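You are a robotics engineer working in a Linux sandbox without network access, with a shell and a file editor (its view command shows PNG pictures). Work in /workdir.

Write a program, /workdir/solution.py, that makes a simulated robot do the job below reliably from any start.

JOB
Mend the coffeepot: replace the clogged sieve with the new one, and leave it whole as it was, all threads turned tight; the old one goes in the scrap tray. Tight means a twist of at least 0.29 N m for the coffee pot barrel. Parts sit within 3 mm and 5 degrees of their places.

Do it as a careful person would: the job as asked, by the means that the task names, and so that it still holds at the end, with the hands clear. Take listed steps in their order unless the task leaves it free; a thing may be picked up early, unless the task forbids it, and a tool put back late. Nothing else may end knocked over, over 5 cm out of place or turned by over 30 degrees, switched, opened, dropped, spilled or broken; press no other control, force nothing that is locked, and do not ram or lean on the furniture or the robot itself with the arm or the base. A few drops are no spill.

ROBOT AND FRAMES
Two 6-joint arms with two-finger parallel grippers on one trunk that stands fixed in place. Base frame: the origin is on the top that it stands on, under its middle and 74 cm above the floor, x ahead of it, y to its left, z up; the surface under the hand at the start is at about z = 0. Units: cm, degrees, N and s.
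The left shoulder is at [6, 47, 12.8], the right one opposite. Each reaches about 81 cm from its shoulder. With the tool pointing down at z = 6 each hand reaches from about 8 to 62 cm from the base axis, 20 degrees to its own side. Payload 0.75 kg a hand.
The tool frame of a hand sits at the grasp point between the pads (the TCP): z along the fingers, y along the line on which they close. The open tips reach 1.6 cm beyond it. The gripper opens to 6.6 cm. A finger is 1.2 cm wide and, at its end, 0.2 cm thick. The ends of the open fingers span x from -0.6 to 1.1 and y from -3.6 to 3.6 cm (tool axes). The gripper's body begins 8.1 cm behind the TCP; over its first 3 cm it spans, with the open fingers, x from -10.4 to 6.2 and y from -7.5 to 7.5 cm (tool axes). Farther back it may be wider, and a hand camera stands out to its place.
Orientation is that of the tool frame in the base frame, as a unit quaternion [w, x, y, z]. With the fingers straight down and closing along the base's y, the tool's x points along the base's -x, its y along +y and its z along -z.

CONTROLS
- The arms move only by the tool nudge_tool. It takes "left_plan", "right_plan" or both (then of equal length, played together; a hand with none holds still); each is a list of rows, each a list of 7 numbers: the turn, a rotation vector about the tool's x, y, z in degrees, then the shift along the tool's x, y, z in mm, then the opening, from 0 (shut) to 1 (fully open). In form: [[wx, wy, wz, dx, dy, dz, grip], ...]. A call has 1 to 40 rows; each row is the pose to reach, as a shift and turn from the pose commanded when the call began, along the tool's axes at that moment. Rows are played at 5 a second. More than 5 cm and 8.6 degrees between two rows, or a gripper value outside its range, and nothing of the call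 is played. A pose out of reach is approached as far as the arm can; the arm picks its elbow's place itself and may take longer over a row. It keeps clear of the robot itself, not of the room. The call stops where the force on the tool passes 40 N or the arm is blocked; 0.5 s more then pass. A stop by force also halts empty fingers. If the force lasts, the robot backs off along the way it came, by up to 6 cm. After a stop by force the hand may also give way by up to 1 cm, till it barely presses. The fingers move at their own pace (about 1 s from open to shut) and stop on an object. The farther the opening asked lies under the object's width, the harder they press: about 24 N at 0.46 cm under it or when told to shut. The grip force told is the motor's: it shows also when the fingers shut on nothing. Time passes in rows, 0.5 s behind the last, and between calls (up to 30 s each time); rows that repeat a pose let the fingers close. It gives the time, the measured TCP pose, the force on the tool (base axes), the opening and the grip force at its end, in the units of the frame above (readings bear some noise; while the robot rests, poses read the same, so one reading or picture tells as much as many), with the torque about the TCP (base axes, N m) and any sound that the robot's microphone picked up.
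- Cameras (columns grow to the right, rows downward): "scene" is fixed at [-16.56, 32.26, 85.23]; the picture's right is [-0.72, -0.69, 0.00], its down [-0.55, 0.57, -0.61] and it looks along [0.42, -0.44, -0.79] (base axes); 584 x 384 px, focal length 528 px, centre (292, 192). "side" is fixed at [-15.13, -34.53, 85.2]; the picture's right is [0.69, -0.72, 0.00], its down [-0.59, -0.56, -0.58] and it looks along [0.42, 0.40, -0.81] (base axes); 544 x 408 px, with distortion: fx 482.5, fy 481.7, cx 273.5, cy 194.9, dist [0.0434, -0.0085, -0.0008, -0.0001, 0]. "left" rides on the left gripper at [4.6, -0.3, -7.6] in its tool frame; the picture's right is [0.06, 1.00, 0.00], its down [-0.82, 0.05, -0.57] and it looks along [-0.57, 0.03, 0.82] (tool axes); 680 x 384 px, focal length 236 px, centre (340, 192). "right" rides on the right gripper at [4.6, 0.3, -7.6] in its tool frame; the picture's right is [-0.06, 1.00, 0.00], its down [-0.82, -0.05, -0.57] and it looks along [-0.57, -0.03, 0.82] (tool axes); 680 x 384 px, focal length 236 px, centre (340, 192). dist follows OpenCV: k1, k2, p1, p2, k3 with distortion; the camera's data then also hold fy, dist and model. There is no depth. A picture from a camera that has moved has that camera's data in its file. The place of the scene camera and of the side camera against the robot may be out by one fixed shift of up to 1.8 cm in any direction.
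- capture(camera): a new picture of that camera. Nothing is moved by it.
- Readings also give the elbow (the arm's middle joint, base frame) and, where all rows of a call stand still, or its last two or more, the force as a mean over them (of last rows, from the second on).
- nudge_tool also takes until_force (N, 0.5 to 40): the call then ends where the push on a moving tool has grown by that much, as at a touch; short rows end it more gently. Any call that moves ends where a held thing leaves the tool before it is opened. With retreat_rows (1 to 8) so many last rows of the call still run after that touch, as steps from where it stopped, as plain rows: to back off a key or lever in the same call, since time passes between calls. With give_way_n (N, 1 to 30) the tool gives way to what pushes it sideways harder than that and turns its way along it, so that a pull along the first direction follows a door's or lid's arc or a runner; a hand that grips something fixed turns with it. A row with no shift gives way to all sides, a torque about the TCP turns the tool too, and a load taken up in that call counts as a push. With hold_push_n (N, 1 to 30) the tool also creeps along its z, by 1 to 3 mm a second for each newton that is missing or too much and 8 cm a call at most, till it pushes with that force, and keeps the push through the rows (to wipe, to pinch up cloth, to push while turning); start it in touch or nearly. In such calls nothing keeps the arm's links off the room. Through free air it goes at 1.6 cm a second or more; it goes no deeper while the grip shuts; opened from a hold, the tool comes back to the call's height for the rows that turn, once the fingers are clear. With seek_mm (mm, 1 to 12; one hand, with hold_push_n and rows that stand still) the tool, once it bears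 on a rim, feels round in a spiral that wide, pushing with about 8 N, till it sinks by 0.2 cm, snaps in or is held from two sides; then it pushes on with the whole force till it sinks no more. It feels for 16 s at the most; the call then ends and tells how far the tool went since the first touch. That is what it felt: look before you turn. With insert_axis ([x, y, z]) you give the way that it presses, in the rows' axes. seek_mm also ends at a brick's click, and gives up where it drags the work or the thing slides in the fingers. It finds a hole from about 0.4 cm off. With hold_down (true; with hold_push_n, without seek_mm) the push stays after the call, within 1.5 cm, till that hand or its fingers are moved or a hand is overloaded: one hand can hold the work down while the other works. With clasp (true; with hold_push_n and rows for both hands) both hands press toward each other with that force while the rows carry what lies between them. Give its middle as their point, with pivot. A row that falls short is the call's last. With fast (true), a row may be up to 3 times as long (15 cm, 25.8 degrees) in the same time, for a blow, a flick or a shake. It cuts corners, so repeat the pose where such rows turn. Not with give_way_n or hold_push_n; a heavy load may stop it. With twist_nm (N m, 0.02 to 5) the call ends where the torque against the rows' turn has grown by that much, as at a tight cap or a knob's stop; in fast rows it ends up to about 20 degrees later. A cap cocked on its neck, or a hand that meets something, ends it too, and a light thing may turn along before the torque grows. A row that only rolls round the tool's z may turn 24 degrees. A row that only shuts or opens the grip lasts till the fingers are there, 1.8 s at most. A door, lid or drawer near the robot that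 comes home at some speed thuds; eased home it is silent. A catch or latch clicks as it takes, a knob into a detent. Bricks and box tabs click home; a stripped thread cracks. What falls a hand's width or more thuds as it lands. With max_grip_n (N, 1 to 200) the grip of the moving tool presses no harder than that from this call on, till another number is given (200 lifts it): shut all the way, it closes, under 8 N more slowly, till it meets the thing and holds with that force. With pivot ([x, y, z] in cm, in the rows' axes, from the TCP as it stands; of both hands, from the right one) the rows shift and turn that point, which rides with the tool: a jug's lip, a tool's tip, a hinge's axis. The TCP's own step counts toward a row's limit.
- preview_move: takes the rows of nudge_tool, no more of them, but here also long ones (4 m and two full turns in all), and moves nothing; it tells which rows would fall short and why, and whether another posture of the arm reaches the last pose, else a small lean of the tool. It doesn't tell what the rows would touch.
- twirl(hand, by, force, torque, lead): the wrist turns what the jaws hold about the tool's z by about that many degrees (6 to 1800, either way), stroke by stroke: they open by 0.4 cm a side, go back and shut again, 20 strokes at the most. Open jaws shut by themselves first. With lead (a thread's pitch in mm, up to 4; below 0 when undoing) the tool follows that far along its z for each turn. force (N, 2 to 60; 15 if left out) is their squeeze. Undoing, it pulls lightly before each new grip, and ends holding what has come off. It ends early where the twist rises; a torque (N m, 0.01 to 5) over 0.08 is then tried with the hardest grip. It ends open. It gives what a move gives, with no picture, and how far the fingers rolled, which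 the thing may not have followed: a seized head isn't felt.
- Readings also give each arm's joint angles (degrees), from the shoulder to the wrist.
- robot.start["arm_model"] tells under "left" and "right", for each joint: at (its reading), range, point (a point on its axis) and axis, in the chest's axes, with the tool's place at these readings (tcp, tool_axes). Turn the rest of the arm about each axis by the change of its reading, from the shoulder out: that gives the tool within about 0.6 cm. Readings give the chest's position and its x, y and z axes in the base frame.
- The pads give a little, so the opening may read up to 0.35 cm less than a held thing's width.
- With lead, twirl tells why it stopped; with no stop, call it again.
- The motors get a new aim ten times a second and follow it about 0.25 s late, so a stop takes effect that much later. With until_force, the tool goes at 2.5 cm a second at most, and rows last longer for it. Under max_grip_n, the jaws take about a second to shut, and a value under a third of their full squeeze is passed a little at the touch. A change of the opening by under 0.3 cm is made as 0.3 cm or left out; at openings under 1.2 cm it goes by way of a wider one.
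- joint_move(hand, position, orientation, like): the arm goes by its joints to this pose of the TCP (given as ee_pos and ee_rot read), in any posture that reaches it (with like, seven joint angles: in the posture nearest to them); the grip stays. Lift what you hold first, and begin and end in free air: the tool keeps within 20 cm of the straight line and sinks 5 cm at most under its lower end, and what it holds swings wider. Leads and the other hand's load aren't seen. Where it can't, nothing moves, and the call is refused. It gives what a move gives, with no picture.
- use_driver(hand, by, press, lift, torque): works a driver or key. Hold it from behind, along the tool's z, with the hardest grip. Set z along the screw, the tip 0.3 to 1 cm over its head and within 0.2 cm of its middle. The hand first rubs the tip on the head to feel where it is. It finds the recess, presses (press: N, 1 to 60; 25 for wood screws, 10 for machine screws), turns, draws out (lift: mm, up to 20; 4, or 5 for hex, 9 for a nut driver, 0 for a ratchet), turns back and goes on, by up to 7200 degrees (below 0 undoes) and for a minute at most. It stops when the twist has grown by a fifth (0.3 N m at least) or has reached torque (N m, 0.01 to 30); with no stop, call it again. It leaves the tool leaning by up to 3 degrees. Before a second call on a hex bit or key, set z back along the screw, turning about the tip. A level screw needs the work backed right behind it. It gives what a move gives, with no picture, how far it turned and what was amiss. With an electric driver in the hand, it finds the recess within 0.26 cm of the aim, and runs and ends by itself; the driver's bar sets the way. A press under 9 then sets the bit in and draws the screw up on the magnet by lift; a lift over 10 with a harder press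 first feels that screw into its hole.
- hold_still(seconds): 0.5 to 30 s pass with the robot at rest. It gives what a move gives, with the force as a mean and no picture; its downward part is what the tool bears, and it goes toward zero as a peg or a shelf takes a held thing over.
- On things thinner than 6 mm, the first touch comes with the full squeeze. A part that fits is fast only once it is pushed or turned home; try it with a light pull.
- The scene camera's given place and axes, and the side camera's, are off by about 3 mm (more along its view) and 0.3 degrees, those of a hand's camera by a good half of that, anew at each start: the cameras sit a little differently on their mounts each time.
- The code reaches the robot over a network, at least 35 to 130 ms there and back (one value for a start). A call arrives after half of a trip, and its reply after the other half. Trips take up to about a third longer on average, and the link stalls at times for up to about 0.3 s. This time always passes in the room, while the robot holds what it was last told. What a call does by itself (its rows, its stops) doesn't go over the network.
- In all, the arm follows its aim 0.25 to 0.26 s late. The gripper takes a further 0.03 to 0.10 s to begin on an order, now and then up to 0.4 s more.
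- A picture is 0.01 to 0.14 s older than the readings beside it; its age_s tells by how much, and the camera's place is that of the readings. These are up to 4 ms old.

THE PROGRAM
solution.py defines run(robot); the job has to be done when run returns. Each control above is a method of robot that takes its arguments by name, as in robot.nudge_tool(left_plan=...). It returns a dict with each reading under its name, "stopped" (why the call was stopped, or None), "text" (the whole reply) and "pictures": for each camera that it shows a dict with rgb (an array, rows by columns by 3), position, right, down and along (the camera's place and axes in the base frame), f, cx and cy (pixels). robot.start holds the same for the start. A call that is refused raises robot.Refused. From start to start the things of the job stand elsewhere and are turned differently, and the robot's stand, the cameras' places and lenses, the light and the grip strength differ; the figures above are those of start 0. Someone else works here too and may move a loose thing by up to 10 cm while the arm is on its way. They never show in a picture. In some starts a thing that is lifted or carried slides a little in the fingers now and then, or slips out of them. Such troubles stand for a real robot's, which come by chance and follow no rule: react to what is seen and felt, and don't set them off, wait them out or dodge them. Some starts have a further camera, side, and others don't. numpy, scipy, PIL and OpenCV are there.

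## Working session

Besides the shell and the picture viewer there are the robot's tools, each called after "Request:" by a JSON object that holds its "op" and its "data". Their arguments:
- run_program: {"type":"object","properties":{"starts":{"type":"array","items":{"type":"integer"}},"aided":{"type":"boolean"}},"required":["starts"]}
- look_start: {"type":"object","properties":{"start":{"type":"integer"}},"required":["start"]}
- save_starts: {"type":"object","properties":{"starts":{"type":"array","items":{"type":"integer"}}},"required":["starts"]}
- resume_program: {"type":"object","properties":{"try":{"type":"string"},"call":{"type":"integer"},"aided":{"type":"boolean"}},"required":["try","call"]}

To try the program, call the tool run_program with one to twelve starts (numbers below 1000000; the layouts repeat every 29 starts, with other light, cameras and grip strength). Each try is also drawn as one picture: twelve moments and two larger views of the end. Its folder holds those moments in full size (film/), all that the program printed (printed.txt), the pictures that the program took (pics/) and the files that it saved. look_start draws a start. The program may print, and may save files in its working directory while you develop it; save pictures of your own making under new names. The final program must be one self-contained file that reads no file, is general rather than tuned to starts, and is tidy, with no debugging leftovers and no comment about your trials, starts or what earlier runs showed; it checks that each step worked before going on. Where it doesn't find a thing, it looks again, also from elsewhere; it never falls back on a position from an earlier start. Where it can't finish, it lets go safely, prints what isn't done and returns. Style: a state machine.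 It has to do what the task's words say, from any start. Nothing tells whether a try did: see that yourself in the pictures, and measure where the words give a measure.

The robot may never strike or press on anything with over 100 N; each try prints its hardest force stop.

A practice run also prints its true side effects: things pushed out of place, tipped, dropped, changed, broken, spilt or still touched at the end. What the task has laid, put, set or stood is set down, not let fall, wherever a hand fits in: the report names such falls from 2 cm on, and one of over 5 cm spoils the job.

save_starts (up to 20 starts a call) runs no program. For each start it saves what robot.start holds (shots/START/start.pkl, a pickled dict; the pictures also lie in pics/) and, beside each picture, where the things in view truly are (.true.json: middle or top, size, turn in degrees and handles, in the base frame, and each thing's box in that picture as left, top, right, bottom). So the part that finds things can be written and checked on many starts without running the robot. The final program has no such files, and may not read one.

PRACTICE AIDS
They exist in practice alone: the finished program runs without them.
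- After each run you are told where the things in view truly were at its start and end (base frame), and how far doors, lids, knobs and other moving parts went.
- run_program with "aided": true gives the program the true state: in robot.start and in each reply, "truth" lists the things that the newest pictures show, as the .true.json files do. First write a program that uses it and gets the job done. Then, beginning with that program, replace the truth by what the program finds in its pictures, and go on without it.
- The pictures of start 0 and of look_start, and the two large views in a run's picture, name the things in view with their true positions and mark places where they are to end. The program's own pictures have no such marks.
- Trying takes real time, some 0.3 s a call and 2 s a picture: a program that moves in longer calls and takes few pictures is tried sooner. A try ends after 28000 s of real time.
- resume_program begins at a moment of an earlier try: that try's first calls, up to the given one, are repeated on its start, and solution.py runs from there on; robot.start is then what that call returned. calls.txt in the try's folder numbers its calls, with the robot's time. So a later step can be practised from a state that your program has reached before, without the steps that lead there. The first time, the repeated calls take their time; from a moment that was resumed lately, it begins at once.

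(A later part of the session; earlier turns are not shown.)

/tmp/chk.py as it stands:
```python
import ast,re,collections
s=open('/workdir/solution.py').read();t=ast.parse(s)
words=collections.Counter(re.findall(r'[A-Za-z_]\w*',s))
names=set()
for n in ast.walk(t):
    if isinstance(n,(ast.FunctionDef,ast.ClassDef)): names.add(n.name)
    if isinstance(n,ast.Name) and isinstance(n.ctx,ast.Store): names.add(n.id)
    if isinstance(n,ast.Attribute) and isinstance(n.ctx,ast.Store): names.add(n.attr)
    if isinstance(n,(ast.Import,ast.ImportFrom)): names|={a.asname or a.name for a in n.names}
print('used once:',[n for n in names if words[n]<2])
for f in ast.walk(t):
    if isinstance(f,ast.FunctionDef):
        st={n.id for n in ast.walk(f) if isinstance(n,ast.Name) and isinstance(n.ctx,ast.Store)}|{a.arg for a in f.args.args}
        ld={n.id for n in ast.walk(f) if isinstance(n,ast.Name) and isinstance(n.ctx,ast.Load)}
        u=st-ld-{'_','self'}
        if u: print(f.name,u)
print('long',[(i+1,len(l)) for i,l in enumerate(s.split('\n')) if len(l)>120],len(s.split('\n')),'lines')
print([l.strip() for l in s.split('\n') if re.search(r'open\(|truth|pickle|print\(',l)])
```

View /tmp/a.png

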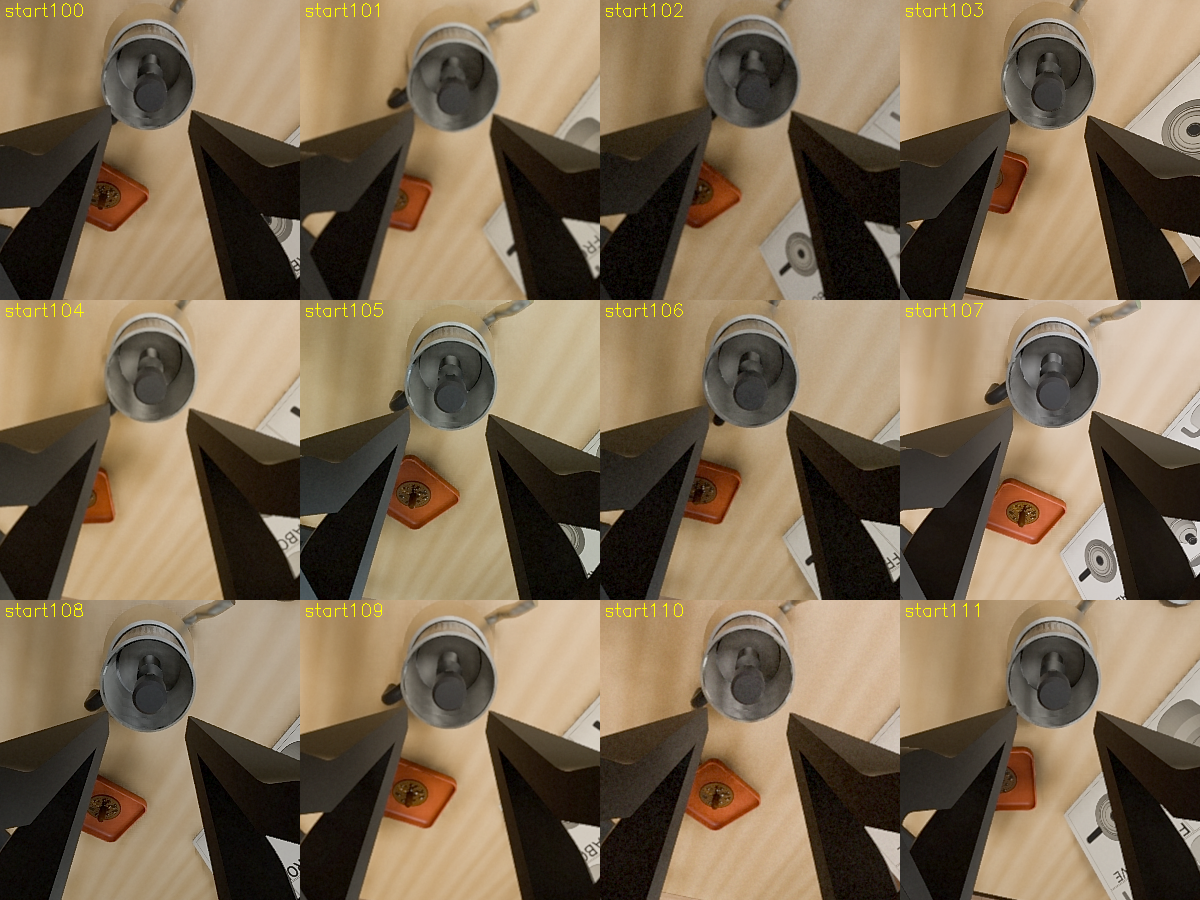

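View /workdir/runs/053_start111/film.png

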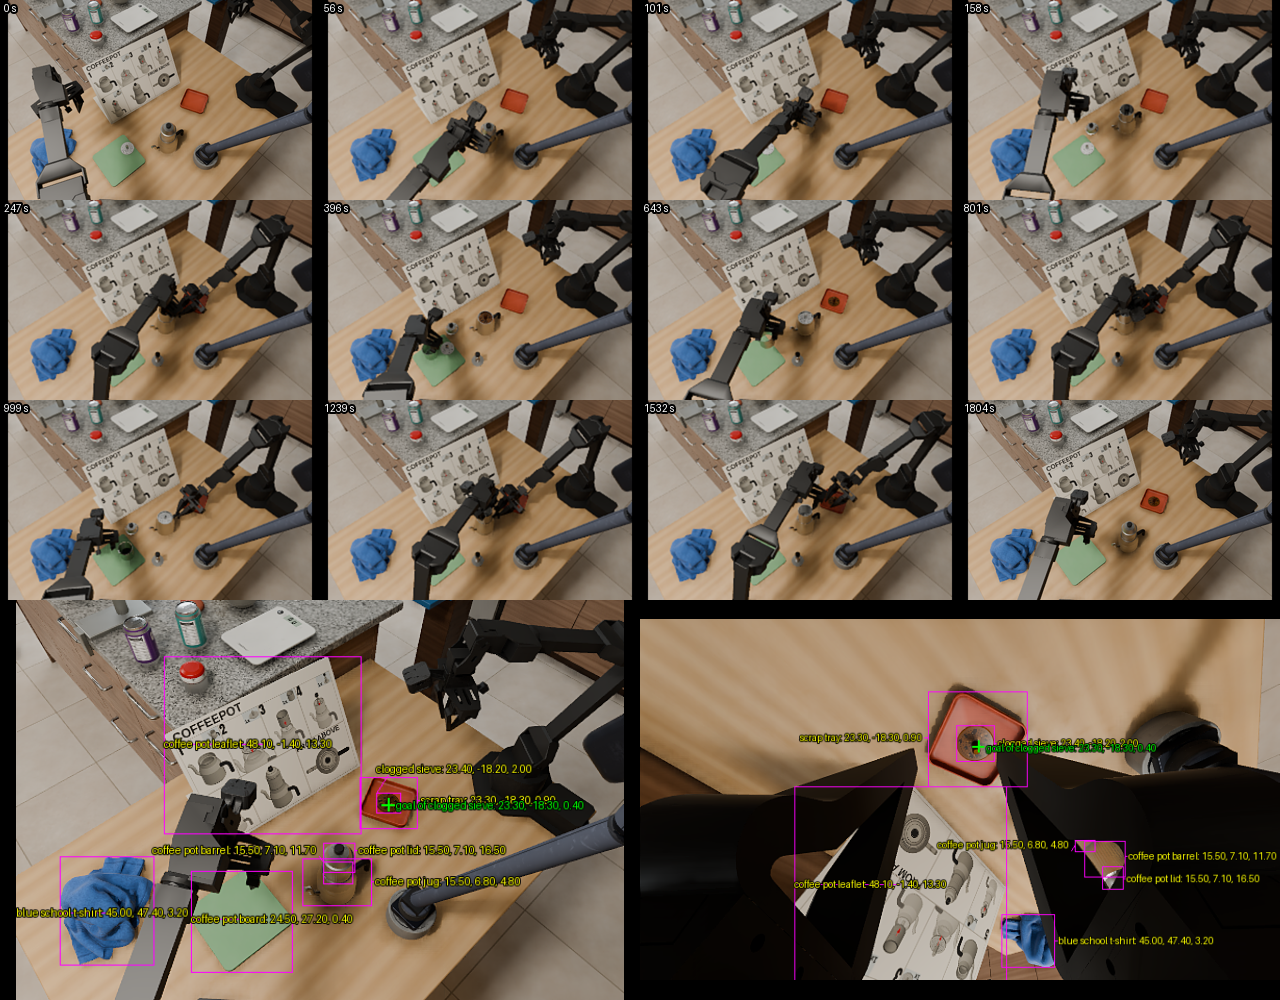

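```bash
cd /workdir && cat > tools/seq.py <<'EOF'
import sys,glob,cv2,numpy as np
d='/workdir/runs/'+sys.argv[1];a,b=int(sys.argv[2]),int(sys.argv[3])
fs=sorted(glob.glob(d+'/pics/*_left.png'),key=lambda f:int(f.split('/')[-1].split('_')[0]))
ims=[]
for f in fs:
    n=int(f.split('/')[-1].split('_')[0])
    if a<=n<=b:
        im=cv2.imread(f)[0:300,130:550];im=cv2.resize(((im/255)**.7*255).astype(np.uint8),(252,180),interpolation=cv2.INTER_AREA)
        cv2.putText(im,str(n),(4,16),0,.6,(0,0,255),2);ims.append(im)
print(len(ims))
while len(ims)%6: ims.append(ims[0]*0)
cv2.imwrite('/tmp/a.png',np.vstack([np.hstack(ims[i:i+6]) for i in range(0,len(ims),6)]))
EOF
python3 tools/seq.py 053_start111 205 900
```

```text
46
```

View /tmp/a.png

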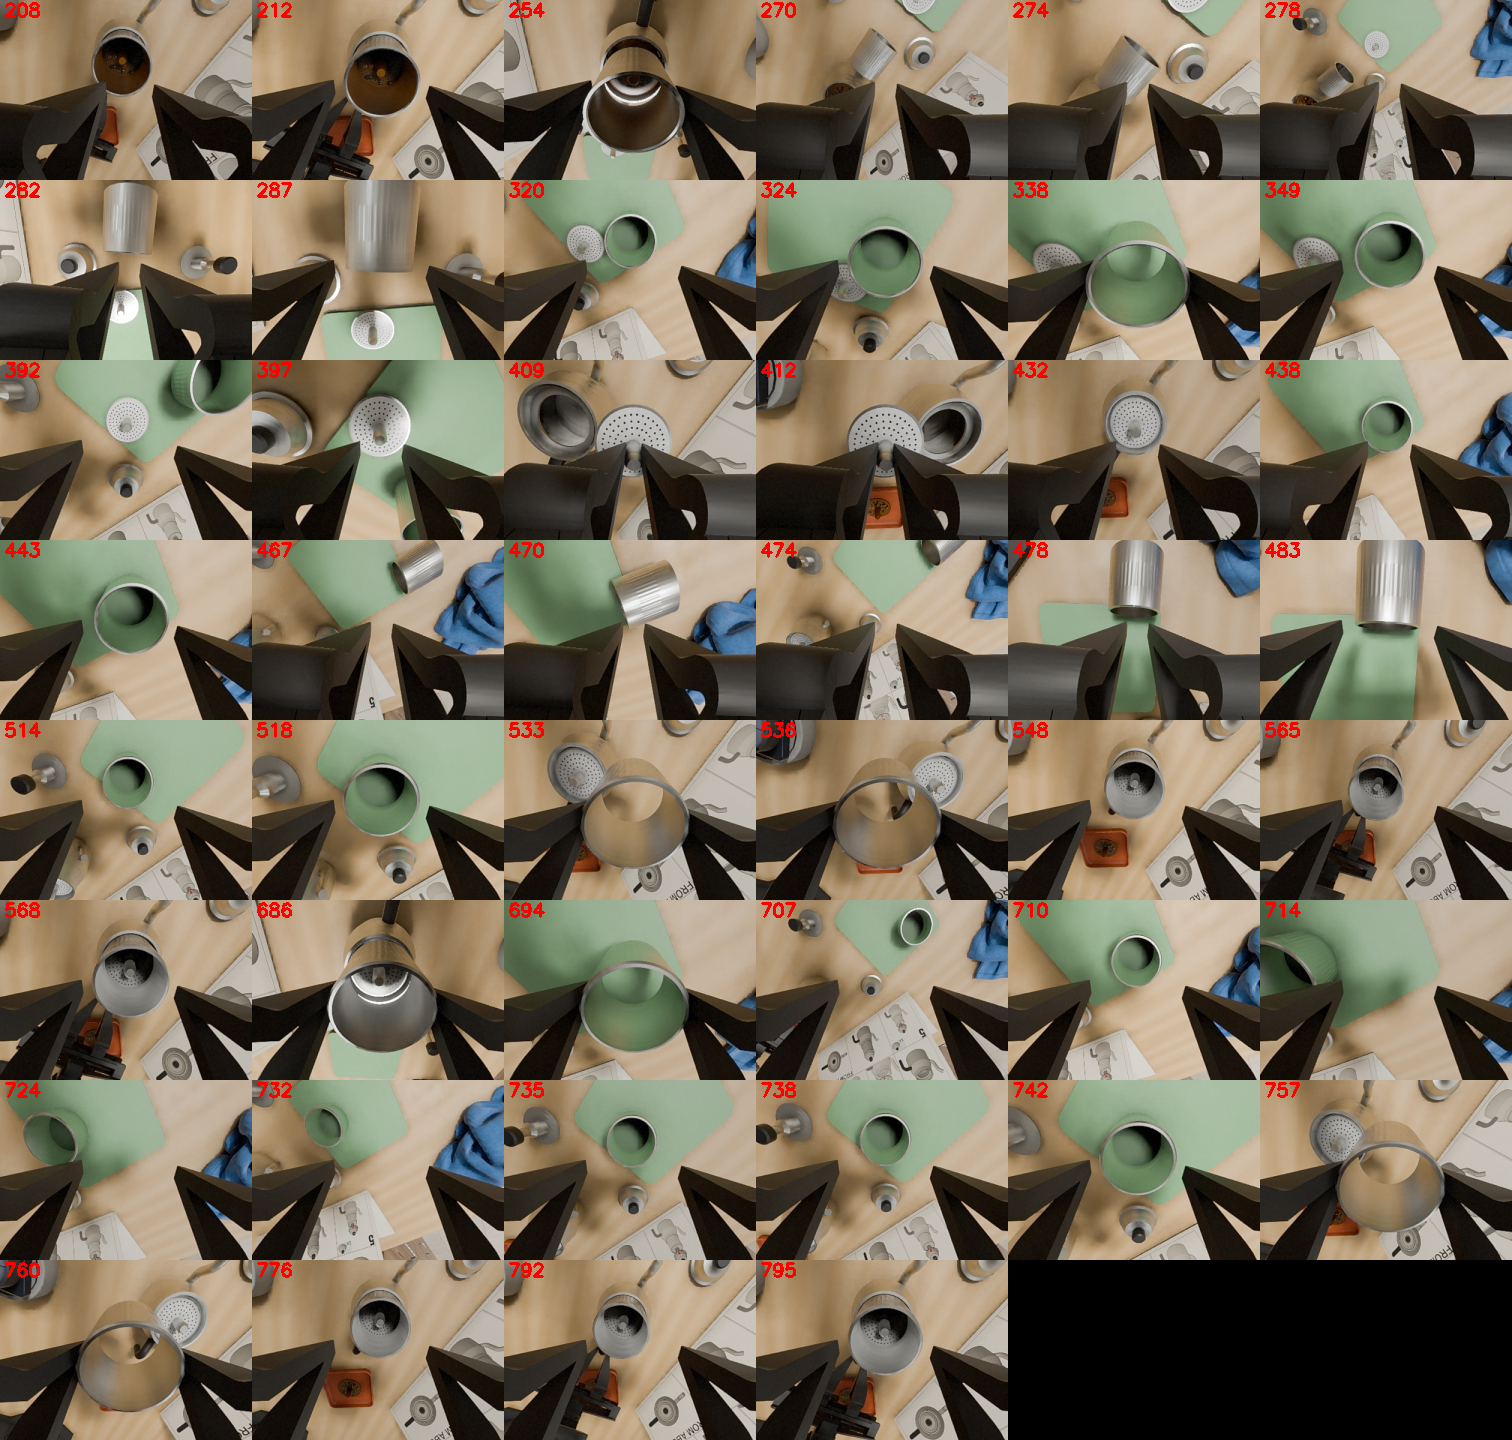

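```bash
cd /workdir && for d in runs/048_start* runs/051_start*; do sed -n "/STATE LID_OFF/,/STATE TAMPER_OUT/p" $d/out.txt | grep -E "grip<close_on.* (2[0-9]|3[0-9])\.[0-9] *$|-> in hand" | head -2 | sed 's/.*grip<close_on [0-9]*s \[ *[-0-9.]* *[-0-9.]* *\([0-9.]*\) *\].* F \[\(.*\)\] Tz.* w \([0-9.]*\) .*/z \1 w \3/' | tr '\n' ' '; echo; done; grep -n "upside\|def turn_over" -A0 src/40_job.py
```

```text
z 18.9 w 1.87    -> in hand [0.39 0.03 4.69] [-0.1 -0.4] 
z 19.1 w 1.83    -> in hand [0.14 0.01 4.84] [2.5 0.1] 
z 19.02 w 1.86    -> in hand [0.4  0.03 4.8 ] [ 1.2 -0.4] 
z 19.08 w 1.83    -> in hand [0.27 0.   4.9 ] [2.3 0.6] 
z 19.01 w 1.86    -> in hand [0.32 0.04 4.79] [ 1.6 -0.3] 
z 18.73 w 3.74 z 19.03 w 1.87 
z 18.92 w 1.85    -> in hand [0.44 0.01 4.79] [0.3 0. ] 
z 19.12 w 1.85    -> in hand [0.19 0.04 4.97] [1.7 0. ] 
z 18.82 w 1.84    -> in hand [0.21 0.01 4.66] [1.9 0.3] 
z 18.94 w 1.83    -> in hand [ 0.46 -0.02  4.64] [-0.   0.3] 
z 18.99 w 1.8    -> in hand [0.44 0.02 4.8 ] [ 0.8 -0.1] 
z 18.98 w 1.84    -> in hand [0.31 0.01 4.62] [ 2.  -0.1] 
z 19.18 w 1.86    -> in hand [0.25 0.02 4.96] [ 1.8 -0. ] 
z 19.14 w 1.82    -> in hand [0.29 0.03 4.92] [ 0.2 -0.1] 
z 19.04 w 1.85    -> in hand [0.25 0.05 4.77] [ 2.1 -0.4] 
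z 18.95 w 1.85    -> in hand [ 0.29 -0.08  4.78] [1.3 1.1] 
z 18.9 w 1.85    -> in hand [0.13 0.05 4.62] [ 2.8 -0.6] 
z 18.87 w 1.85    -> in hand [0.41 0.04 4.6 ] [ 0.3 -0.5] 
z 19.08 w 1.86    -> in hand [ 0.14 -0.    4.81] [1.6 0.2] 
z 19.21 w 1.86    -> in hand [ 0.27 -0.08  4.78] [2.3 1.2] 
z 19.18 w 1.85    -> in hand [ 0.28 -0.05  4.84] [2.5 0.8] 
z 19.06 w 1.84    -> in hand [0.33 0.01 4.83] [0.6 0.1] 
z 19.07 w 1.86    -> in hand [0.26 0.02 4.69] [ 1.2 -0.5] 
z 18.92 w 1.84    -> in hand [0.35 0.03 4.76] [ 0.4 -0.1] 
448:    def turn_over(self, part):
--
723:        if it never binds, it is upside down."""
```

```bash
cd /workdir && md5sum solution.py && wc -l solution.py && python3 /tmp/chk.py; ls runs | tail -15
```

```text
a3a2e9b6cffa17e180e58d9da7450ee6  solution.py
1578 solution.py
used once: ['run']
outline {'foot', 'axis'}
outline {'axis'}
long [] 1579 lines
['print(f"While trying to {state.value}: {trouble}.")', 'print(f"While trying to let go: {trouble}.")', 'print("Not done:", "; ".join(rest.value for rest in ORDER[ORDER.index(state):-1]))']
051_start56
051_start57
052_start55
053_start100
053_start101
053_start102
053_start103
053_start104
053_start105
053_start106
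053_start107
053_start108
053_start109
053_start110
053_start111
```

```bash
cd /workdir && ls src && cat src/40_job*
```

```text
00_head.py
10_shapes.py
20_vision.py
30_arm.py
40_job.py


# ---------------------------------------------------------------- the job

# Both hands reach the pot from above at this spot, and the right one its handle.
WORK_SPOT = np.array([22.5, 2.0, 0.0])
WORK_HANDLE = -108.0
WORK_DEPTH = 39.0   # how far ahead the table is open to the hands
CRUISE = 23.0       # the height at which a hand passes over the pot
CLEARANCE = 3.5     # the room under a carried part
PAD = 0.35          # from the TCP to the middle of the pads, along the tool's x
THREAD = 720.0      # the barrel's turn from loose to tight
PITCH = 0.3         # its travel in one turn
STROKE = 160.0      # the wrist's roll to either side
BINDING = 0.3       # a twist that means a crossed thread when it comes early
TIGHT = 0.5         # the twist to reach, with a margin for the wrist's friction
SIDEWAYS = 70.0     # the hand's pitch when it holds an upright part from the side
TRIES = 6           # how often a state is entered before giving up
# Points on the outside of a hand and its wrist, in the tool frame.
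HAND = np.array([[x, y, -8.1] for x in np.linspace(-10.4, 6.2, 7) for y in np.linspace(-7.5, 7.5, 7)]
                + [[x, side * y, z] for side in (-1, 1) for x, y, z in ((0, 3.6, 1.6), (0, 5, -1.5), (0, 7, -4.5))]
                + [[6, 0, -6.5]] + [point * 5 - UP * back for point in circle(8) for back in (14, 20)])


class State(Enum):
    SURVEY = "find the pot and the scrap tray"
    FETCH_POT = "bring the pot within reach of both hands"
    FIND_SIEVE = "find the new sieve"
    LID_OFF = "take the lid off"
    TAMPER_OUT = "take the tamper out"
    BARREL_OFF = "unscrew the barrel"
    SCRAP_SIEVE = "put the clogged sieve in the scrap tray"
    SIEVE_IN = "put the new sieve in"
    BARREL_ON = "set the barrel on"
    TIGHTEN = "turn the barrel tight"
    TAMPER_IN = "put the tamper in"
    LID_ON = "put the lid on"
    RETURN_POT = "stand the pot back in its place"
    DONE = "done"


ORDER = list(State)


class Place(Enum):
    POT = auto()
    HAND = auto()
    LOOSE = auto()
    FALLEN = auto()
    ACROSS = auto()
    LOST = auto()


class Part:
    """A part that is handled. Its height and grip count from its foot. In the pot, the foot rests at
    `seat`, enters its bore at `rim`, and is above all that lies under it at `clear`."""

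    def __init__(self, name, shape, arm, height, grip, width, opening, seat, rim, clear, fallen=None):
        self.name, self.shape, self.fallen, self.arm = name, shape, fallen, arm
        self.height, self.grip, self.width, self.opening = height, grip, width, opening
        self.seat, self.rim, self.clear = seat, rim, clear
        self.place = Place.POT
        self.last_seen = self.in_hand = self.spot = self.perch = None

    def held(self):
        return Sighting(self.arm.p + self.arm.R @ self.in_hand.foot, self.arm.R @ self.in_hand.axis)

    def is_held(self):
        return self.place in (Place.HAND, Place.ACROSS)

    def upright_at(self, foot, swerve=0.0):
        """The tool's pose that holds the part upright with its foot at a place."""
        R = tool_axes(self.arm.outward(foot) + swerve)
        R = swing(R @ self.in_hand.axis, UP) @ R
        return foot - R @ self.in_hand.foot, R

    def has_slipped_out(self):
        if self.is_held() and self.arm.width < self.width - 0.5:
            self.place, self.last_seen = Place.LOST, self.held()
        return self.place is Place.LOST

    def check_held(self):
        if self.has_slipped_out():
            raise Trouble(f"the {self.name} slipped out of the fingers")


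class Job:
    def __init__(self, robot):
        left, right = self.left, self.right = Arm(robot, "left"), Arm(robot, "right")
        left.arms = right.arms = [left, right]
        self.lid = Part("lid", LID, left, 4.6, 4.75, 1.9, 4.4, 14.2, 14.8, 16.5)
        self.tamper = Part("tamper", TAMPER, left, 7.9, 7.0, 1.9, 3.3, 8.6, 14.8, 14.8, FALLEN_TAMPER)
        self.barrel = Part("barrel", LONE_BARREL, left, 6.2, 5.1, 5.9, OPEN, 9.2, 9.5, 11.4, FALLEN_BARREL)
        self.old = Part("clogged sieve", CLOGGED_SIEVE, right, 3.1, 2.5, 1.0, 3.0, 8.3, 9.5, 9.5)
        self.new = Part("new sieve", SIEVE, left, 3.1, 2.5, 1.0, 3.0, 8.3, 9.5, 9.5)
        self.new.place = Place.LOST
        self.parts = [self.lid, self.tamper, self.barrel, self.old, self.new]
        self.pot = self.handle = self.home = self.tray = None
        self.engaged = THREAD
        self.at_handle = False
        self.landmark = 0

    # -------- moving about

    def travel(self, arm, p, R, height=CRUISE):
        """Up, over and down, once the other hand is out of the way."""
        other = self.right if arm is self.left else self.left
        if other is self.left or not self.at_handle:
            self.rest(other)
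        self.pass_over(arm, p, R, height)

    def pass_over(self, arm, p, R, height):
        if arm is self.right and self.at_handle:
            self.release_handle()
        if abs(arm.q[5]) > 100:
            arm.go(flat(arm.p) + UP * max(arm.p[2], min(height, arm.p[2] + 5)))
            arm.roll(0.0)
        if gap(p, arm.p) > 3:
            if arm.p[2] < height - 1:
                arm.go(flat(arm.p) + UP * height)
            if p[2] < height - 1:
                arm.go(flat(p) + UP * height, R)
        arm.go(p, R)

    def withdraw(self, arm, distance):
        with suppress(OutOfReach):
            arm.go(arm.p - arm.R[:, 2] * distance, step=1.0)

    def straighten(self, arm, spot):
        """Lifts a leaning hand, and points it straight down over a spot."""
        with suppress(OutOfReach):
            arm.go(flat(arm.p) + UP * CRUISE)
        arm.sweep(flat(spot) + UP * CRUISE, tool_axes(arm.outward(spot)))

    def resting_pose(self, arm):
        spot = np.array([20.0, 27.0 if arm is self.left else -27.0, 26.0])
        return spot, tool_axes(arm.outward(spot))

    def rest(self, arm):
        p, R = self.resting_pose(arm)
        if np.linalg.norm(arm.p - p) > 3:
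            self.pass_over(arm, p, R, CRUISE)

    def regard(self, arm, point, distance, swerve=0.0, pitch=0.0):
        """Looks at a point from `distance` before the fingers, leaning the hand as reach demands."""
        if arm is self.right and self.at_handle:
            self.release_handle()
        for lift in range(int(pitch), 65, 5):
            R = tool_axes(arm.outward(point) + swerve, lift)
            if arm.reaches(point - R[:, 2] * distance, R):
                break
        p = point - R[:, 2] * distance
        self.travel(arm, p, R, max(p[2], CRUISE) if gap(p, arm.p) > 12 or arm.p[2] < 20 else p[2])
        return arm.look()

    def obstacles(self, but=None):
        """Upright cylinders that the hands keep clear of (middle, radius, top): the robot's
        stand, the pot with spout and handle, and the loose parts."""
        found = [(np.zeros(3), 6.0, 5.0), (np.zeros(3), 3.0, 99.0),
                 (self.pot, 8.7, 10.0), (self.pot, 3.3, 18.8 if self.barrel.place is Place.POT else 11.5)]
        return found + [(part.last_seen.foot, 3.1, part.last_seen.foot[2] + part.height)
                        for part in self.parts if part.place is Place.LOOSE and part is not but]

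    def clearance(self, p, R, but=None):
        """The room between a hand and the obstacles or the sloping leaflet behind the work."""
        points = p + HAND @ R.T
        return min(WORK_DEPTH - (points[:, 0] - 0.6 * points[:, 2]).max(), *(
            np.maximum(np.linalg.norm((points - middle)[:, :2], axis=1) - radius, points[:, 2] - top).min()
            for middle, radius, top in self.obstacles(but)))

    def is_workable(self, arm, point):
        return point[0] < WORK_DEPTH + 2 and gap(point, (0, 0)) > 11 and 16 < gap(point, arm.chain.shoulder) < 62

    # -------- finding the pot

    def seat_of(self, part):
        return part.seat - (PITCH * np.clip(self.engaged, 0, THREAD) / 360 if part is self.barrel else 0)

    def pot_shape(self):
        if self.barrel.place is not Place.POT:
            return JUG
        shape = JUG.topped(BARREL, self.seat_of(self.barrel))
        return shape.topped(LID, self.lid.seat) if self.lid.place is Place.POT else shape

    def search_pot(self, arm):
        shape = self.pot_shape()
        spots = [np.array([x, y, 0.0]) for y in (1, -7, 9) for x in (25, 17, 34)]
        for spot in spots if self.pot is None else [self.pot] + spots:
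            view = self.regard(arm, spot + UP * 12, 19, pitch=15)
            seen = locate(view, shape, spot, reach=14, sigma_z=1.0, sigma_tilt=4)
            if seen:
                top = flat(seen.at(shape.pivot)) + UP * shape.pivot
                view = self.regard(arm, flat(top) + UP * 16, 9, pitch=15)
                seen = locate(view, shape, top - seen.axis * shape.pivot, seen.axis, 2.5, sigma_z=1.0, sigma_tilt=4)
            if seen:
                self.landmark += 1
                return self.learn_from_pot(arm, seen), view
        raise Trouble("the pot is not to be seen")

    def learn_from_pot(self, arm, seen):
        seen = arm.learn(seen, self.pot_shape(), self.landmark)
        self.pot = flat(seen.at(self.pot_shape().pivot))
        return seen

    def sight_pot(self, view, reach):
        """The pot in a picture from nearby, or None if it is not where it was."""
        seen = locate(view, self.pot_shape(), self.pot, reach=reach, sigma_z=0.4, sigma_tilt=2.5)
        if seen:
            self.pot = flat(seen.at(self.pot_shape().pivot))
        return seen

    def approach_pot(self, arm, height, distance, swerve=0.0, pitch=0.0, aside=0.0):
        """Brings the hand's camera before the pot and sights it, searching if it has been moved."""
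        for _ in range(2):
            view = self.regard(arm, self.pot + UP * height + aside, distance, swerve, pitch)
            seen = self.sight_pot(view, 3.0)
            if seen:
                return seen, view
            self.search_pot(arm)
        raise Trouble("the pot does not show from nearby")

    def get_bearings(self, arm):
        """Views the pot from several sides to learn the arm's errors; returns the handle's scores."""
        for _ in range(3):
            if arm.calibrate_camera():
                break
            arm.go(arm.p + [-4, 0, 0])
        seen, view = self.search_pot(arm)
        scores = handle_scores(view, seen.foot)
        for swerve, pitch, distance in ((40, 10, 9), (0, 40, 10), (-35, 10, 9), (0, 0, 6.5)):
            seen, view = self.approach_pot(arm, 16, distance, swerve, pitch)
            scores += handle_scores(view, seen.foot)
            self.learn_from_pot(arm, seen)
        return scores

    def find_handle(self, scores=0.0):
        """Adds views with the whole pot in them till one way of the handle stands out."""
        for arm, swerve in ((self.left, 0), (self.right, 0), (self.right, 40), (self.left, -40)):
            aside = heading(arm.outward(self.pot) + swerve) * -6
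            seen, view = self.approach_pot(arm, 6, 21, swerve, 15, aside)
            scores = scores + handle_scores(view, seen.foot)
            best = HANDLE_YAWS[scores.argmax()]
            if scores.max() > max(0.6, 2 * scores[np.abs(wrap(HANDLE_YAWS - best)) > 20].max()):
                self.handle = best
                return
        raise Trouble("the pot's handle is not to be seen")

    # -------- finding the other things

    def scan(self, part, spot):
        """What looks like a part, standing or fallen, in a wide view of a spot and again from nearby."""
        view = self.regard(part.arm, spot, CRUISE + 1)
        for middle, radius, top in self.obstacles(part)[3:]:
            view.hide_part(Turned([(radius, z, ANY_EDGE) for z in (0, top)]), flat(middle), UP)
        for shape in filter(None, (part.shape, part.fallen)):
            if shape is part.fallen:
                seen = locate_fallen(view, shape, spot, 14)
            else:
                seen = locate(view, shape, spot + UP * 0.5, reach=14, sigma_z=0.6, sigma_tilt=8)
            if seen and self.is_workable(part.arm, seen.at(part.grip)):
                close = self.regard(part.arm, seen.at(part.grip), 11)
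                if seen := locate(close, shape, seen.foot, seen.axis, reach=2, sigma_z=0.6, sigma_tilt=8):
                    yield seen

    def search_table(self, part, near):
        """Looks over the table, nearest places first, till a part shows clearly; else takes its best likeness."""
        side, found = 1 if part.arm is self.left else -1, []
        spots = [np.array([x, side * y, 0.0]) for x in (16, 25, 34) for y in (-3, 6, 15, 24, 33)]
        for seen in (seen for spot in [flat(near)] + sorted(spots, key=lambda spot: gap(spot, near))
                     for seen in self.scan(part, spot)):
            found.append(seen)
            if seen.score > 0.38:
                break
        if not found:
            raise Trouble(f"the {part.name} is not to be seen")
        part.last_seen = max(found, key=lambda seen: seen.score)
        part.place = Place.FALLEN if lean(part.last_seen.axis) > 60 else Place.LOOSE

    def is_seated(self, part):
        """Looks whether a part sits straight in the pot, and notes it as lost if not."""
        seat, part.place = self.seat_of(part), Place.POT
        view = self.regard(part.arm, self.pot + UP * (seat + part.grip), 6.5)
        pot = self.sight_pot(view, 2.0)
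        looks = {self.lid: (LID, 4.5), self.barrel: (BARREL, 4.5), self.tamper: (TAMPER_KNOB, 12)}
        shape, slant = looks.get(part, (part.shape.within(JUG, seat), 7.5))
        seen = pot and locate(view, shape, pot.at(seat), UP, 0.7, 0.4, 6)
        centred = seen and gap(seen.at(part.grip), pot.at(seat + part.grip)) < 0.45
        if centred and seen.score > 0.4 and lean(seen.axis) < slant:
            return True
        part.place, part.last_seen = Place.LOST, Sighting(self.pot + UP * seat, UP)
        return False

    def find(self, part):
        """Looks for a lost part: in the pot, askew on it, then on the table."""
        near = part.last_seen.foot
        if gap(near, self.pot) < 7:
            if self.is_seated(part):
                return
            view = self.regard(part.arm, self.pot + UP * (part.rim + part.grip), 9)
            level = Sighting(self.pot + UP * part.rim, UP)
            guesses = [level] + [level.leaning(heading(way) * 18, 0) for way in range(0, 360, 60)]
            seen = locate_among(view, part.shape, guesses, reach=2.0, sigma_z=0.6, sigma_tilt=10)
            if seen:
                part.place, part.last_seen = Place.LOOSE, seen
                return
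        self.search_table(part, near)

    def find_tray(self):
        spots = [np.array([x, y, 0.0]) for y in (-21, -13, -30) for x in (24, 15, 33)]
        for spot in spots if self.tray is None else [self.tray] + spots:
            for _ in range(3):
                view = self.regard(self.right, spot + heading(self.right.outward(spot)) * 3, CRUISE + 1)
                if self.old.place is Place.HAND:
< truncated lines 319-478 >
            part.check_held()

    def let_go(self, part, place):
        arm = part.arm
        arm.ease()
        part.check_held()
        part.place, part.last_seen = place, part.held()
        arm.grip(part.opening)
        arm.go(arm.p - arm.R[:, 2] * (3.5 + part.height - part.grip), step=0.8)

    def lower(self, part, p, R, level):
        """Lets a held part down till it bears, and lets go."""
        part.arm.go(p + UP * 1.2, R, 0.6)
        part.arm.descend(p - UP * 1.2, R)
        self.let_go(part, Place.LOOSE)
        part.last_seen = Sighting(flat(part.last_seen.foot) + UP * level, UP)

    def set_down(self, part):
        arm = part.arm
        p, R = part.upright_at(part.spot)
        self.travel(arm, p + UP * CLEARANCE, R, max(arm.p[2], 12.5 + part.grip))
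        view = arm.look()
        self.measure_held(part, view)
        if part is self.old and not Ground(view, part.spot, 1.2).is_in_tray(part.spot):
            part.spot = None
            raise Trouble("the scrap tray is no longer where it was")
        self.lower(part, *part.upright_at(part.spot), part.spot[2])

    def stands_at_spot(self, part):
        """Looks whether a loose part stands where it is meant to."""
        if gap(part.last_seen.foot, part.spot) > 2.5:
            return False
        view = part.arm.look() if gap(part.arm.p, part.spot) < 2 else self.regard(part.arm, part.spot, 11)
        seen = locate(view, part.shape, part.last_seen.foot, reach=1.5, sigma_z=0.4, sigma_tilt=4)
        part.place, part.last_seen = (Place.LOOSE, seen) if seen else (Place.LOST, part.last_seen)
        return seen is not None

    def sight_past(self, part):
        """Finds the pot's mouth from both sides of it, past a held part."""
        arm, lines = part.arm, []
        for side in (6, -6):
            p, R = part.upright_at(self.pot + UP * (part.clear + 3))
            self.travel(arm, p + R[:, 1] * side, R, p[2])
            view = arm.look()
            self.measure_held(part, view)
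            seen = self.sight_pot(view, 2.0)
            if seen is None:
                self.search_pot(arm)
                raise Trouble("the pot is no longer where it was")
            lines.append((view.origin, seen.at(part.rim)))
        return crossing(lines)

    def insert(self, part):
        """Lowers a held part on the pot's axis down to its seat."""
        arm = part.arm
        p, R = part.upright_at(self.sight_past(part) - UP * part.rim)
        arm.go(p + UP * (part.clear + 2.2), R, 1.0)
        arm.settle(p + UP * (part.rim + 0.5), R, 0.06, 0.15)
        for height, stride in ((max(part.rim - 0.6, part.seat), 0.35), (part.seat + 1, 1.0), (part.seat - 0.4, 0.35)):
            arm.descend(p + UP * height, R, stride)
            part.check_held()
        if arm.p[2] - p[2] > part.seat + 0.45:
            self.lift_out(part)
            raise Trouble(f"the {part.name} does not go in")

    # -------- handling the pot

    def carry_pot(self, spot, handle):
        """Takes the whole pot by its barrel and puts it down at a spot, the handle toward `handle`."""
        arm, change = self.left, wrap(handle - self.handle)
        self.rest(self.right)
        self.approach_pot(arm, 14, 11, -change / 2, 40)
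        yaw = arm.outward(self.pot) - change / 2
        first, last = tool_axes(yaw, 45), tool_axes(yaw + change, 45)
        if arm.opening < OPEN:
            arm.grip(OPEN)
        arm.settle(self.pot + UP * 12.4 - first[:, 2] * 6, first, 0.2, 0.3)
        seen = self.sight_pot(arm.look(), 1.0)
        if seen is None:
            raise Trouble("the pot is no longer where it was")
        p = seen.at(12.2) - first[:, 0] * PAD
        arm.settle(p - first[:, 2] * 3.5, first, 0.15, 0.3)
        arm.go(p, first, 0.6)
        arm.grip(0.0)
        if abs(arm.width - self.barrel.width) > 0.45:
            raise Trouble("the fingers did not get the pot")
        in_hand, turned = (self.pot - arm.p) @ arm.R, self.handle - bearing(arm.R[:, 2])
        goal = spot + turn([0, 0, change]) @ (arm.p - self.pot)
        self.landmark += 1
        try:
            arm.go(arm.p + UP * 1.5, first, 0.5)
            arm.go(goal + UP * 1.3, last, 0.8)
            arm.descend(goal - UP * 0.3, last, 0.5)
        finally:
            self.pot, self.handle = flat(arm.p + arm.R @ in_hand), wrap(bearing(arm.R[:, 2]) + turned)
        slipped = arm.width < self.barrel.width - 0.5
        arm.ease()
        arm.grip(OPEN)
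        self.withdraw(arm, 9)
        if slipped:
            self.find_handle()
            raise Trouble("the pot slipped out of the fingers")

    def bring_pot(self, within=4.5):
        """Carries the pot to the work spot if it is elsewhere and its barrel can bear it."""
        askew = wrap(self.handle - WORK_HANDLE)
        astray = gap(self.pot, WORK_SPOT) > within or abs(askew) > 8 + 4 * within
        if astray and self.barrel.place is Place.POT and self.engaged > THREAD / 2:
            self.carry_pot(WORK_SPOT, WORK_HANDLE + np.clip(askew, -10, 10))

    def hold_handle(self):
        arm = self.right
        swerve = wrap(self.handle + 180 - arm.outward(self.pot))
        _, view = self.approach_pot(arm, 6, 19, np.clip(swerve, -45, 45), 30, heading(self.handle) * 6)
        scores = handle_scores(view, self.pot) * (np.abs(wrap(HANDLE_YAWS - self.handle)) < 30)
        if scores.max() < 0.2:
            self.find_handle()
            raise Trouble("the handle is not where it was")
        self.handle = HANDLE_YAWS[scores.argmax()]
        if abs(wrap(self.handle - WORK_HANDLE)) > 45:
            raise Trouble("the handle is out of the right hand's reach")
        R = tool_axes(self.handle + 180, 58)
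        p = self.pot + heading(self.handle) * 7.1 + UP * 6.3
        self.at_handle = True
        arm.sweep(p - R[:, 2] * 7, R)
        arm.grip(3.6)
        arm.settle(p - R[:, 2] * 4, R, 0.25, 0.3)
        seen = locate(arm.look(), Handle(self.handle), self.pot, reach=1.2, sigma_z=0.2, sigma_tilt=0.01)
        if seen:
            arm.settle(p + seen.foot - self.pot, R, 0.12)
            arm.grip(0.0)
        if not 0.8 < arm.width < 1.6:
            raise Trouble("the fingers did not get the handle")

    def release_handle(self):
        arm, self.at_handle = self.right, False
        arm.grip(3.6)
        if gap(arm.p, self.pot) < 12:
            self.withdraw(arm, 7)
        arm.sweep(*self.resting_pose(arm))

    # -------- the thread

    def grasp_thread(self):
        """One hand on the handle, one on the barrel. Returns the TCP's place for no turns engaged."""
        self.hold_handle()
        self.grasp_in_pot(self.barrel)
        return self.barrel.held().at(self.barrel.grip) + UP * (self.barrel.seat - self.seat_of(self.barrel))

    def turn_barrel(self, by, pace, **options):
        """Screws the barrel in by so many degrees, or out. Tells of a stop."""
        arm, before = self.left, self.left.q[5]
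        try:
            return arm.roll(before - by, -PITCH * by / 360, pace, **options)
        finally:
            self.engaged += before - arm.q[5]

    def regrip_barrel(self, angle, top):
        arm, sunk = self.left, self.barrel.seat - self.seat_of(self.barrel)
        arm.ease()
        arm.grip(OPEN)
        arm.roll(angle)
        arm.settle(top - UP * sunk, swing(arm.R[:, 2], -UP) @ arm.R, 0.15, 0.25)
        arm.grip(0.0)
        if abs(arm.width - self.barrel.width) > 0.3:
            raise Trouble("the fingers did not get the barrel again")

    def unscrew(self, top):
        """Turns the held barrel out with a light pull, till it rises and the jug stays down."""
        arm = self.left
        for _ in range(7):
            self.turn_barrel(-min(STROKE - arm.q[5], self.engaged + 90), 8)
            if self.engaged < -40:
                before = arm.p
                arm.go(top + UP * 2.3, step=0.5)
                feet = grid(self.pot + UP, [0.6, 0.6, 2.0], [0.06, 0.06, 0.4])
                if feet[rate(arm.look(), JUG, feet, UP, 0.6, 64).argmax()][2] < 1.0:
                    self.engaged = 0.0
                    return self.lift_out(self.barrel)
                arm.go(before, step=0.4)
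                self.engaged = 100.0
            self.regrip_barrel(-STROKE, top)
        raise Trouble("the barrel does not come off")

    def turn_up_to(self, twist):
        """Turns on in small steps till the twist comes up that far. Returns the highest twist met."""
        arm, twists = self.left, []
        while len(twists) < 14 and arm.q[5] > -172:
            arm.steer([arm.aim - [0, 0, 0, 0, 0, 1.5]] * 4)
            twists.append(arm.twist)
            if arm.twist > twist or len(twists) > 6 and arm.twist < 0.2:
                break
        return max(twists, default=0.0)

    def screw_in(self, top):
        """Turns the held barrel in till it binds, or well past the thread's end. Returns the highest twist met."""
        def limit():
            return TIGHT if self.engaged > THREAD - 200 else BINDING

        arm, highest = self.left, 0.0
        while highest < 0.85 * limit() and self.engaged < THREAD + 400:
            if arm.q[5] < 15 - STROKE:
                self.regrip_barrel(STROKE, top)
            room, brisk = arm.q[5] + STROKE, THREAD - 70 - self.engaged
            by, pace = (min(room, brisk), 8) if brisk > 10 else (min(room, 78), 2)
            if self.turn_barrel(by, pace, twist_nm=0.15) or arm.twist > 0.2:
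                highest = max(highest, self.turn_up_to(limit()))
        return highest

    # -------- the states

    def survey(self):
        scores = self.get_bearings(self.right)
        self.find_tray()
        self.find_handle(scores + self.get_bearings(self.left))
        self.home = (self.pot, self.handle)

    def take_off(self, part):
        self.retrieve(part)
        if part.place is Place.POT:
            self.bring_pot()
        if part.spot is None:
            part.spot = self.find_tray() if part is self.old else next(self.free_spots(part))
        if part.place is Place.LOOSE:
            if self.stands_at_spot(part):
                return
            self.pick_up(part)
        if part.place is Place.POT and part is self.barrel:
            self.unscrew(self.grasp_thread())
        elif part.place is Place.POT:
            self.grasp_in_pot(part)
            self.lift_out(part)
        self.set_down(part)
        if not self.stands_at_spot(part):
            raise Trouble(f"the {part.name} does not stand where it was put")

    def put_in(self, part):
        self.retrieve(part)
        if part.place is Place.LOOSE:
            self.bring_pot()
            self.pick_up(part)
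        if part.place is Place.HAND:
            self.insert(part)
            self.let_go(part, Place.POT)
        if not self.is_seated(part):
            raise Trouble(f"the {part.name} does not sit straight")

    def tighten(self):
        """Screws the barrel tight. If it binds too early, takes it off to set it on anew;
        if it never binds, it is upside down."""
        if self.barrel.place is not Place.POT:
            return State.BARREL_ON
        top = self.grasp_thread()
        twist = self.screw_in(top)
        if twist > 0.72 * TIGHT and self.engaged > THREAD - 200:
            self.engaged = THREAD
            self.let_go(self.barrel, Place.POT)
            return self.release_handle()
        self.engaged = min(self.engaged, THREAD)
        self.unscrew(top)
        if twist < 0.85 * BINDING:
            self.turn_over(self.barrel)
        return State.BARREL_ON

    def return_pot(self):
        if gap(self.pot, self.home[0]) > 1.5 or abs(wrap(self.handle - self.home[1])) > 12:
            self.carry_pot(*self.home)
        self.approach_pot(self.left, self.lid.seat + self.lid.grip, 6.5)
        if gap(self.pot, self.home[0]) > 3:
            raise Trouble("the pot does not stand where it was put")
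        if not self.is_seated(self.lid):
            return State.LID_ON
        self.rest(self.left)

    def recover(self):
        """Notes what has left the fingers, and takes empty hands clear of the work."""
        self.left.call("hold_still", seconds=1.0)
        loaded = [part.arm for part in self.parts if not part.has_slipped_out() and part.is_held()]
        for part in self.parts:
            if part.place is Place.FALLEN:
                part.place = Place.LOST
        for arm in (self.left, self.right):
            if arm is self.right and self.at_handle:
                self.release_handle()
            elif arm not in loaded:
                arm.ease()
                if arm.opening < 1:
                    arm.grip(min(OPEN, arm.width + 1.5))
                self.withdraw(arm, np.clip(CRUISE + 3 - arm.p[2], 0.5, 7))
                if lean(-arm.R[:, 2]) > SIDEWAYS - 10 or arm.q[4] < 15 or abs(arm.q[3]) > 90:
                    self.straighten(arm, arm.p)

    def stand_down(self):
        """Puts down whatever is held and takes both hands away."""
        self.recover()
        for part in self.parts:
            if part.place is Place.ACROSS:
                self.retrieve(part)
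            if part.place is Place.HAND:
                if part.spot is None:
                    part.spot = next(self.free_spots(part))
                self.set_down(part)
        self.rest(self.left)
        self.rest(self.right)

    def step(self, state):
        """Carries out a state and returns the next one."""
        action, *arguments = {
            State.SURVEY: [self.survey],
            State.FETCH_POT: [self.bring_pot, 2.5],
            State.FIND_SIEVE: [self.search_table, self.new, np.array([27.0, 22.0, 0.0])],
            State.LID_OFF: [self.take_off, self.lid],
            State.TAMPER_OUT: [self.take_off, self.tamper],
            State.BARREL_OFF: [self.take_off, self.barrel],
            State.SCRAP_SIEVE: [self.take_off, self.old],
            State.SIEVE_IN: [self.put_in, self.new],
            State.BARREL_ON: [self.put_in, self.barrel],
            State.TIGHTEN: [self.tighten],
            State.TAMPER_IN: [self.put_in, self.tamper],
            State.LID_ON: [self.put_in, self.lid],
            State.RETURN_POT: [self.return_pot],
        }[state]
        return action(*arguments) or ORDER[ORDER.index(state) + 1]


def run(robot):
    job, state, troubled = Job(robot), State.SURVEY, False
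    tries = dict.fromkeys(State, 0)
    while state is not State.DONE and tries[state] < TRIES:
        tries[state] += 1
        try:
            if troubled:
                job.recover()
            state, troubled = job.step(state), False
        except (Trouble, robot.Refused) as trouble:
            print(f"While trying to {state.value}: {trouble}.")
            troubled = True
    if state is not State.DONE:
        try:
            job.stand_down()
        except (Trouble, robot.Refused) as trouble:
            print(f"While trying to let go: {trouble}.")
        print("Not done:", "; ".join(rest.value for rest in ORDER[ORDER.index(state):-1]))
```

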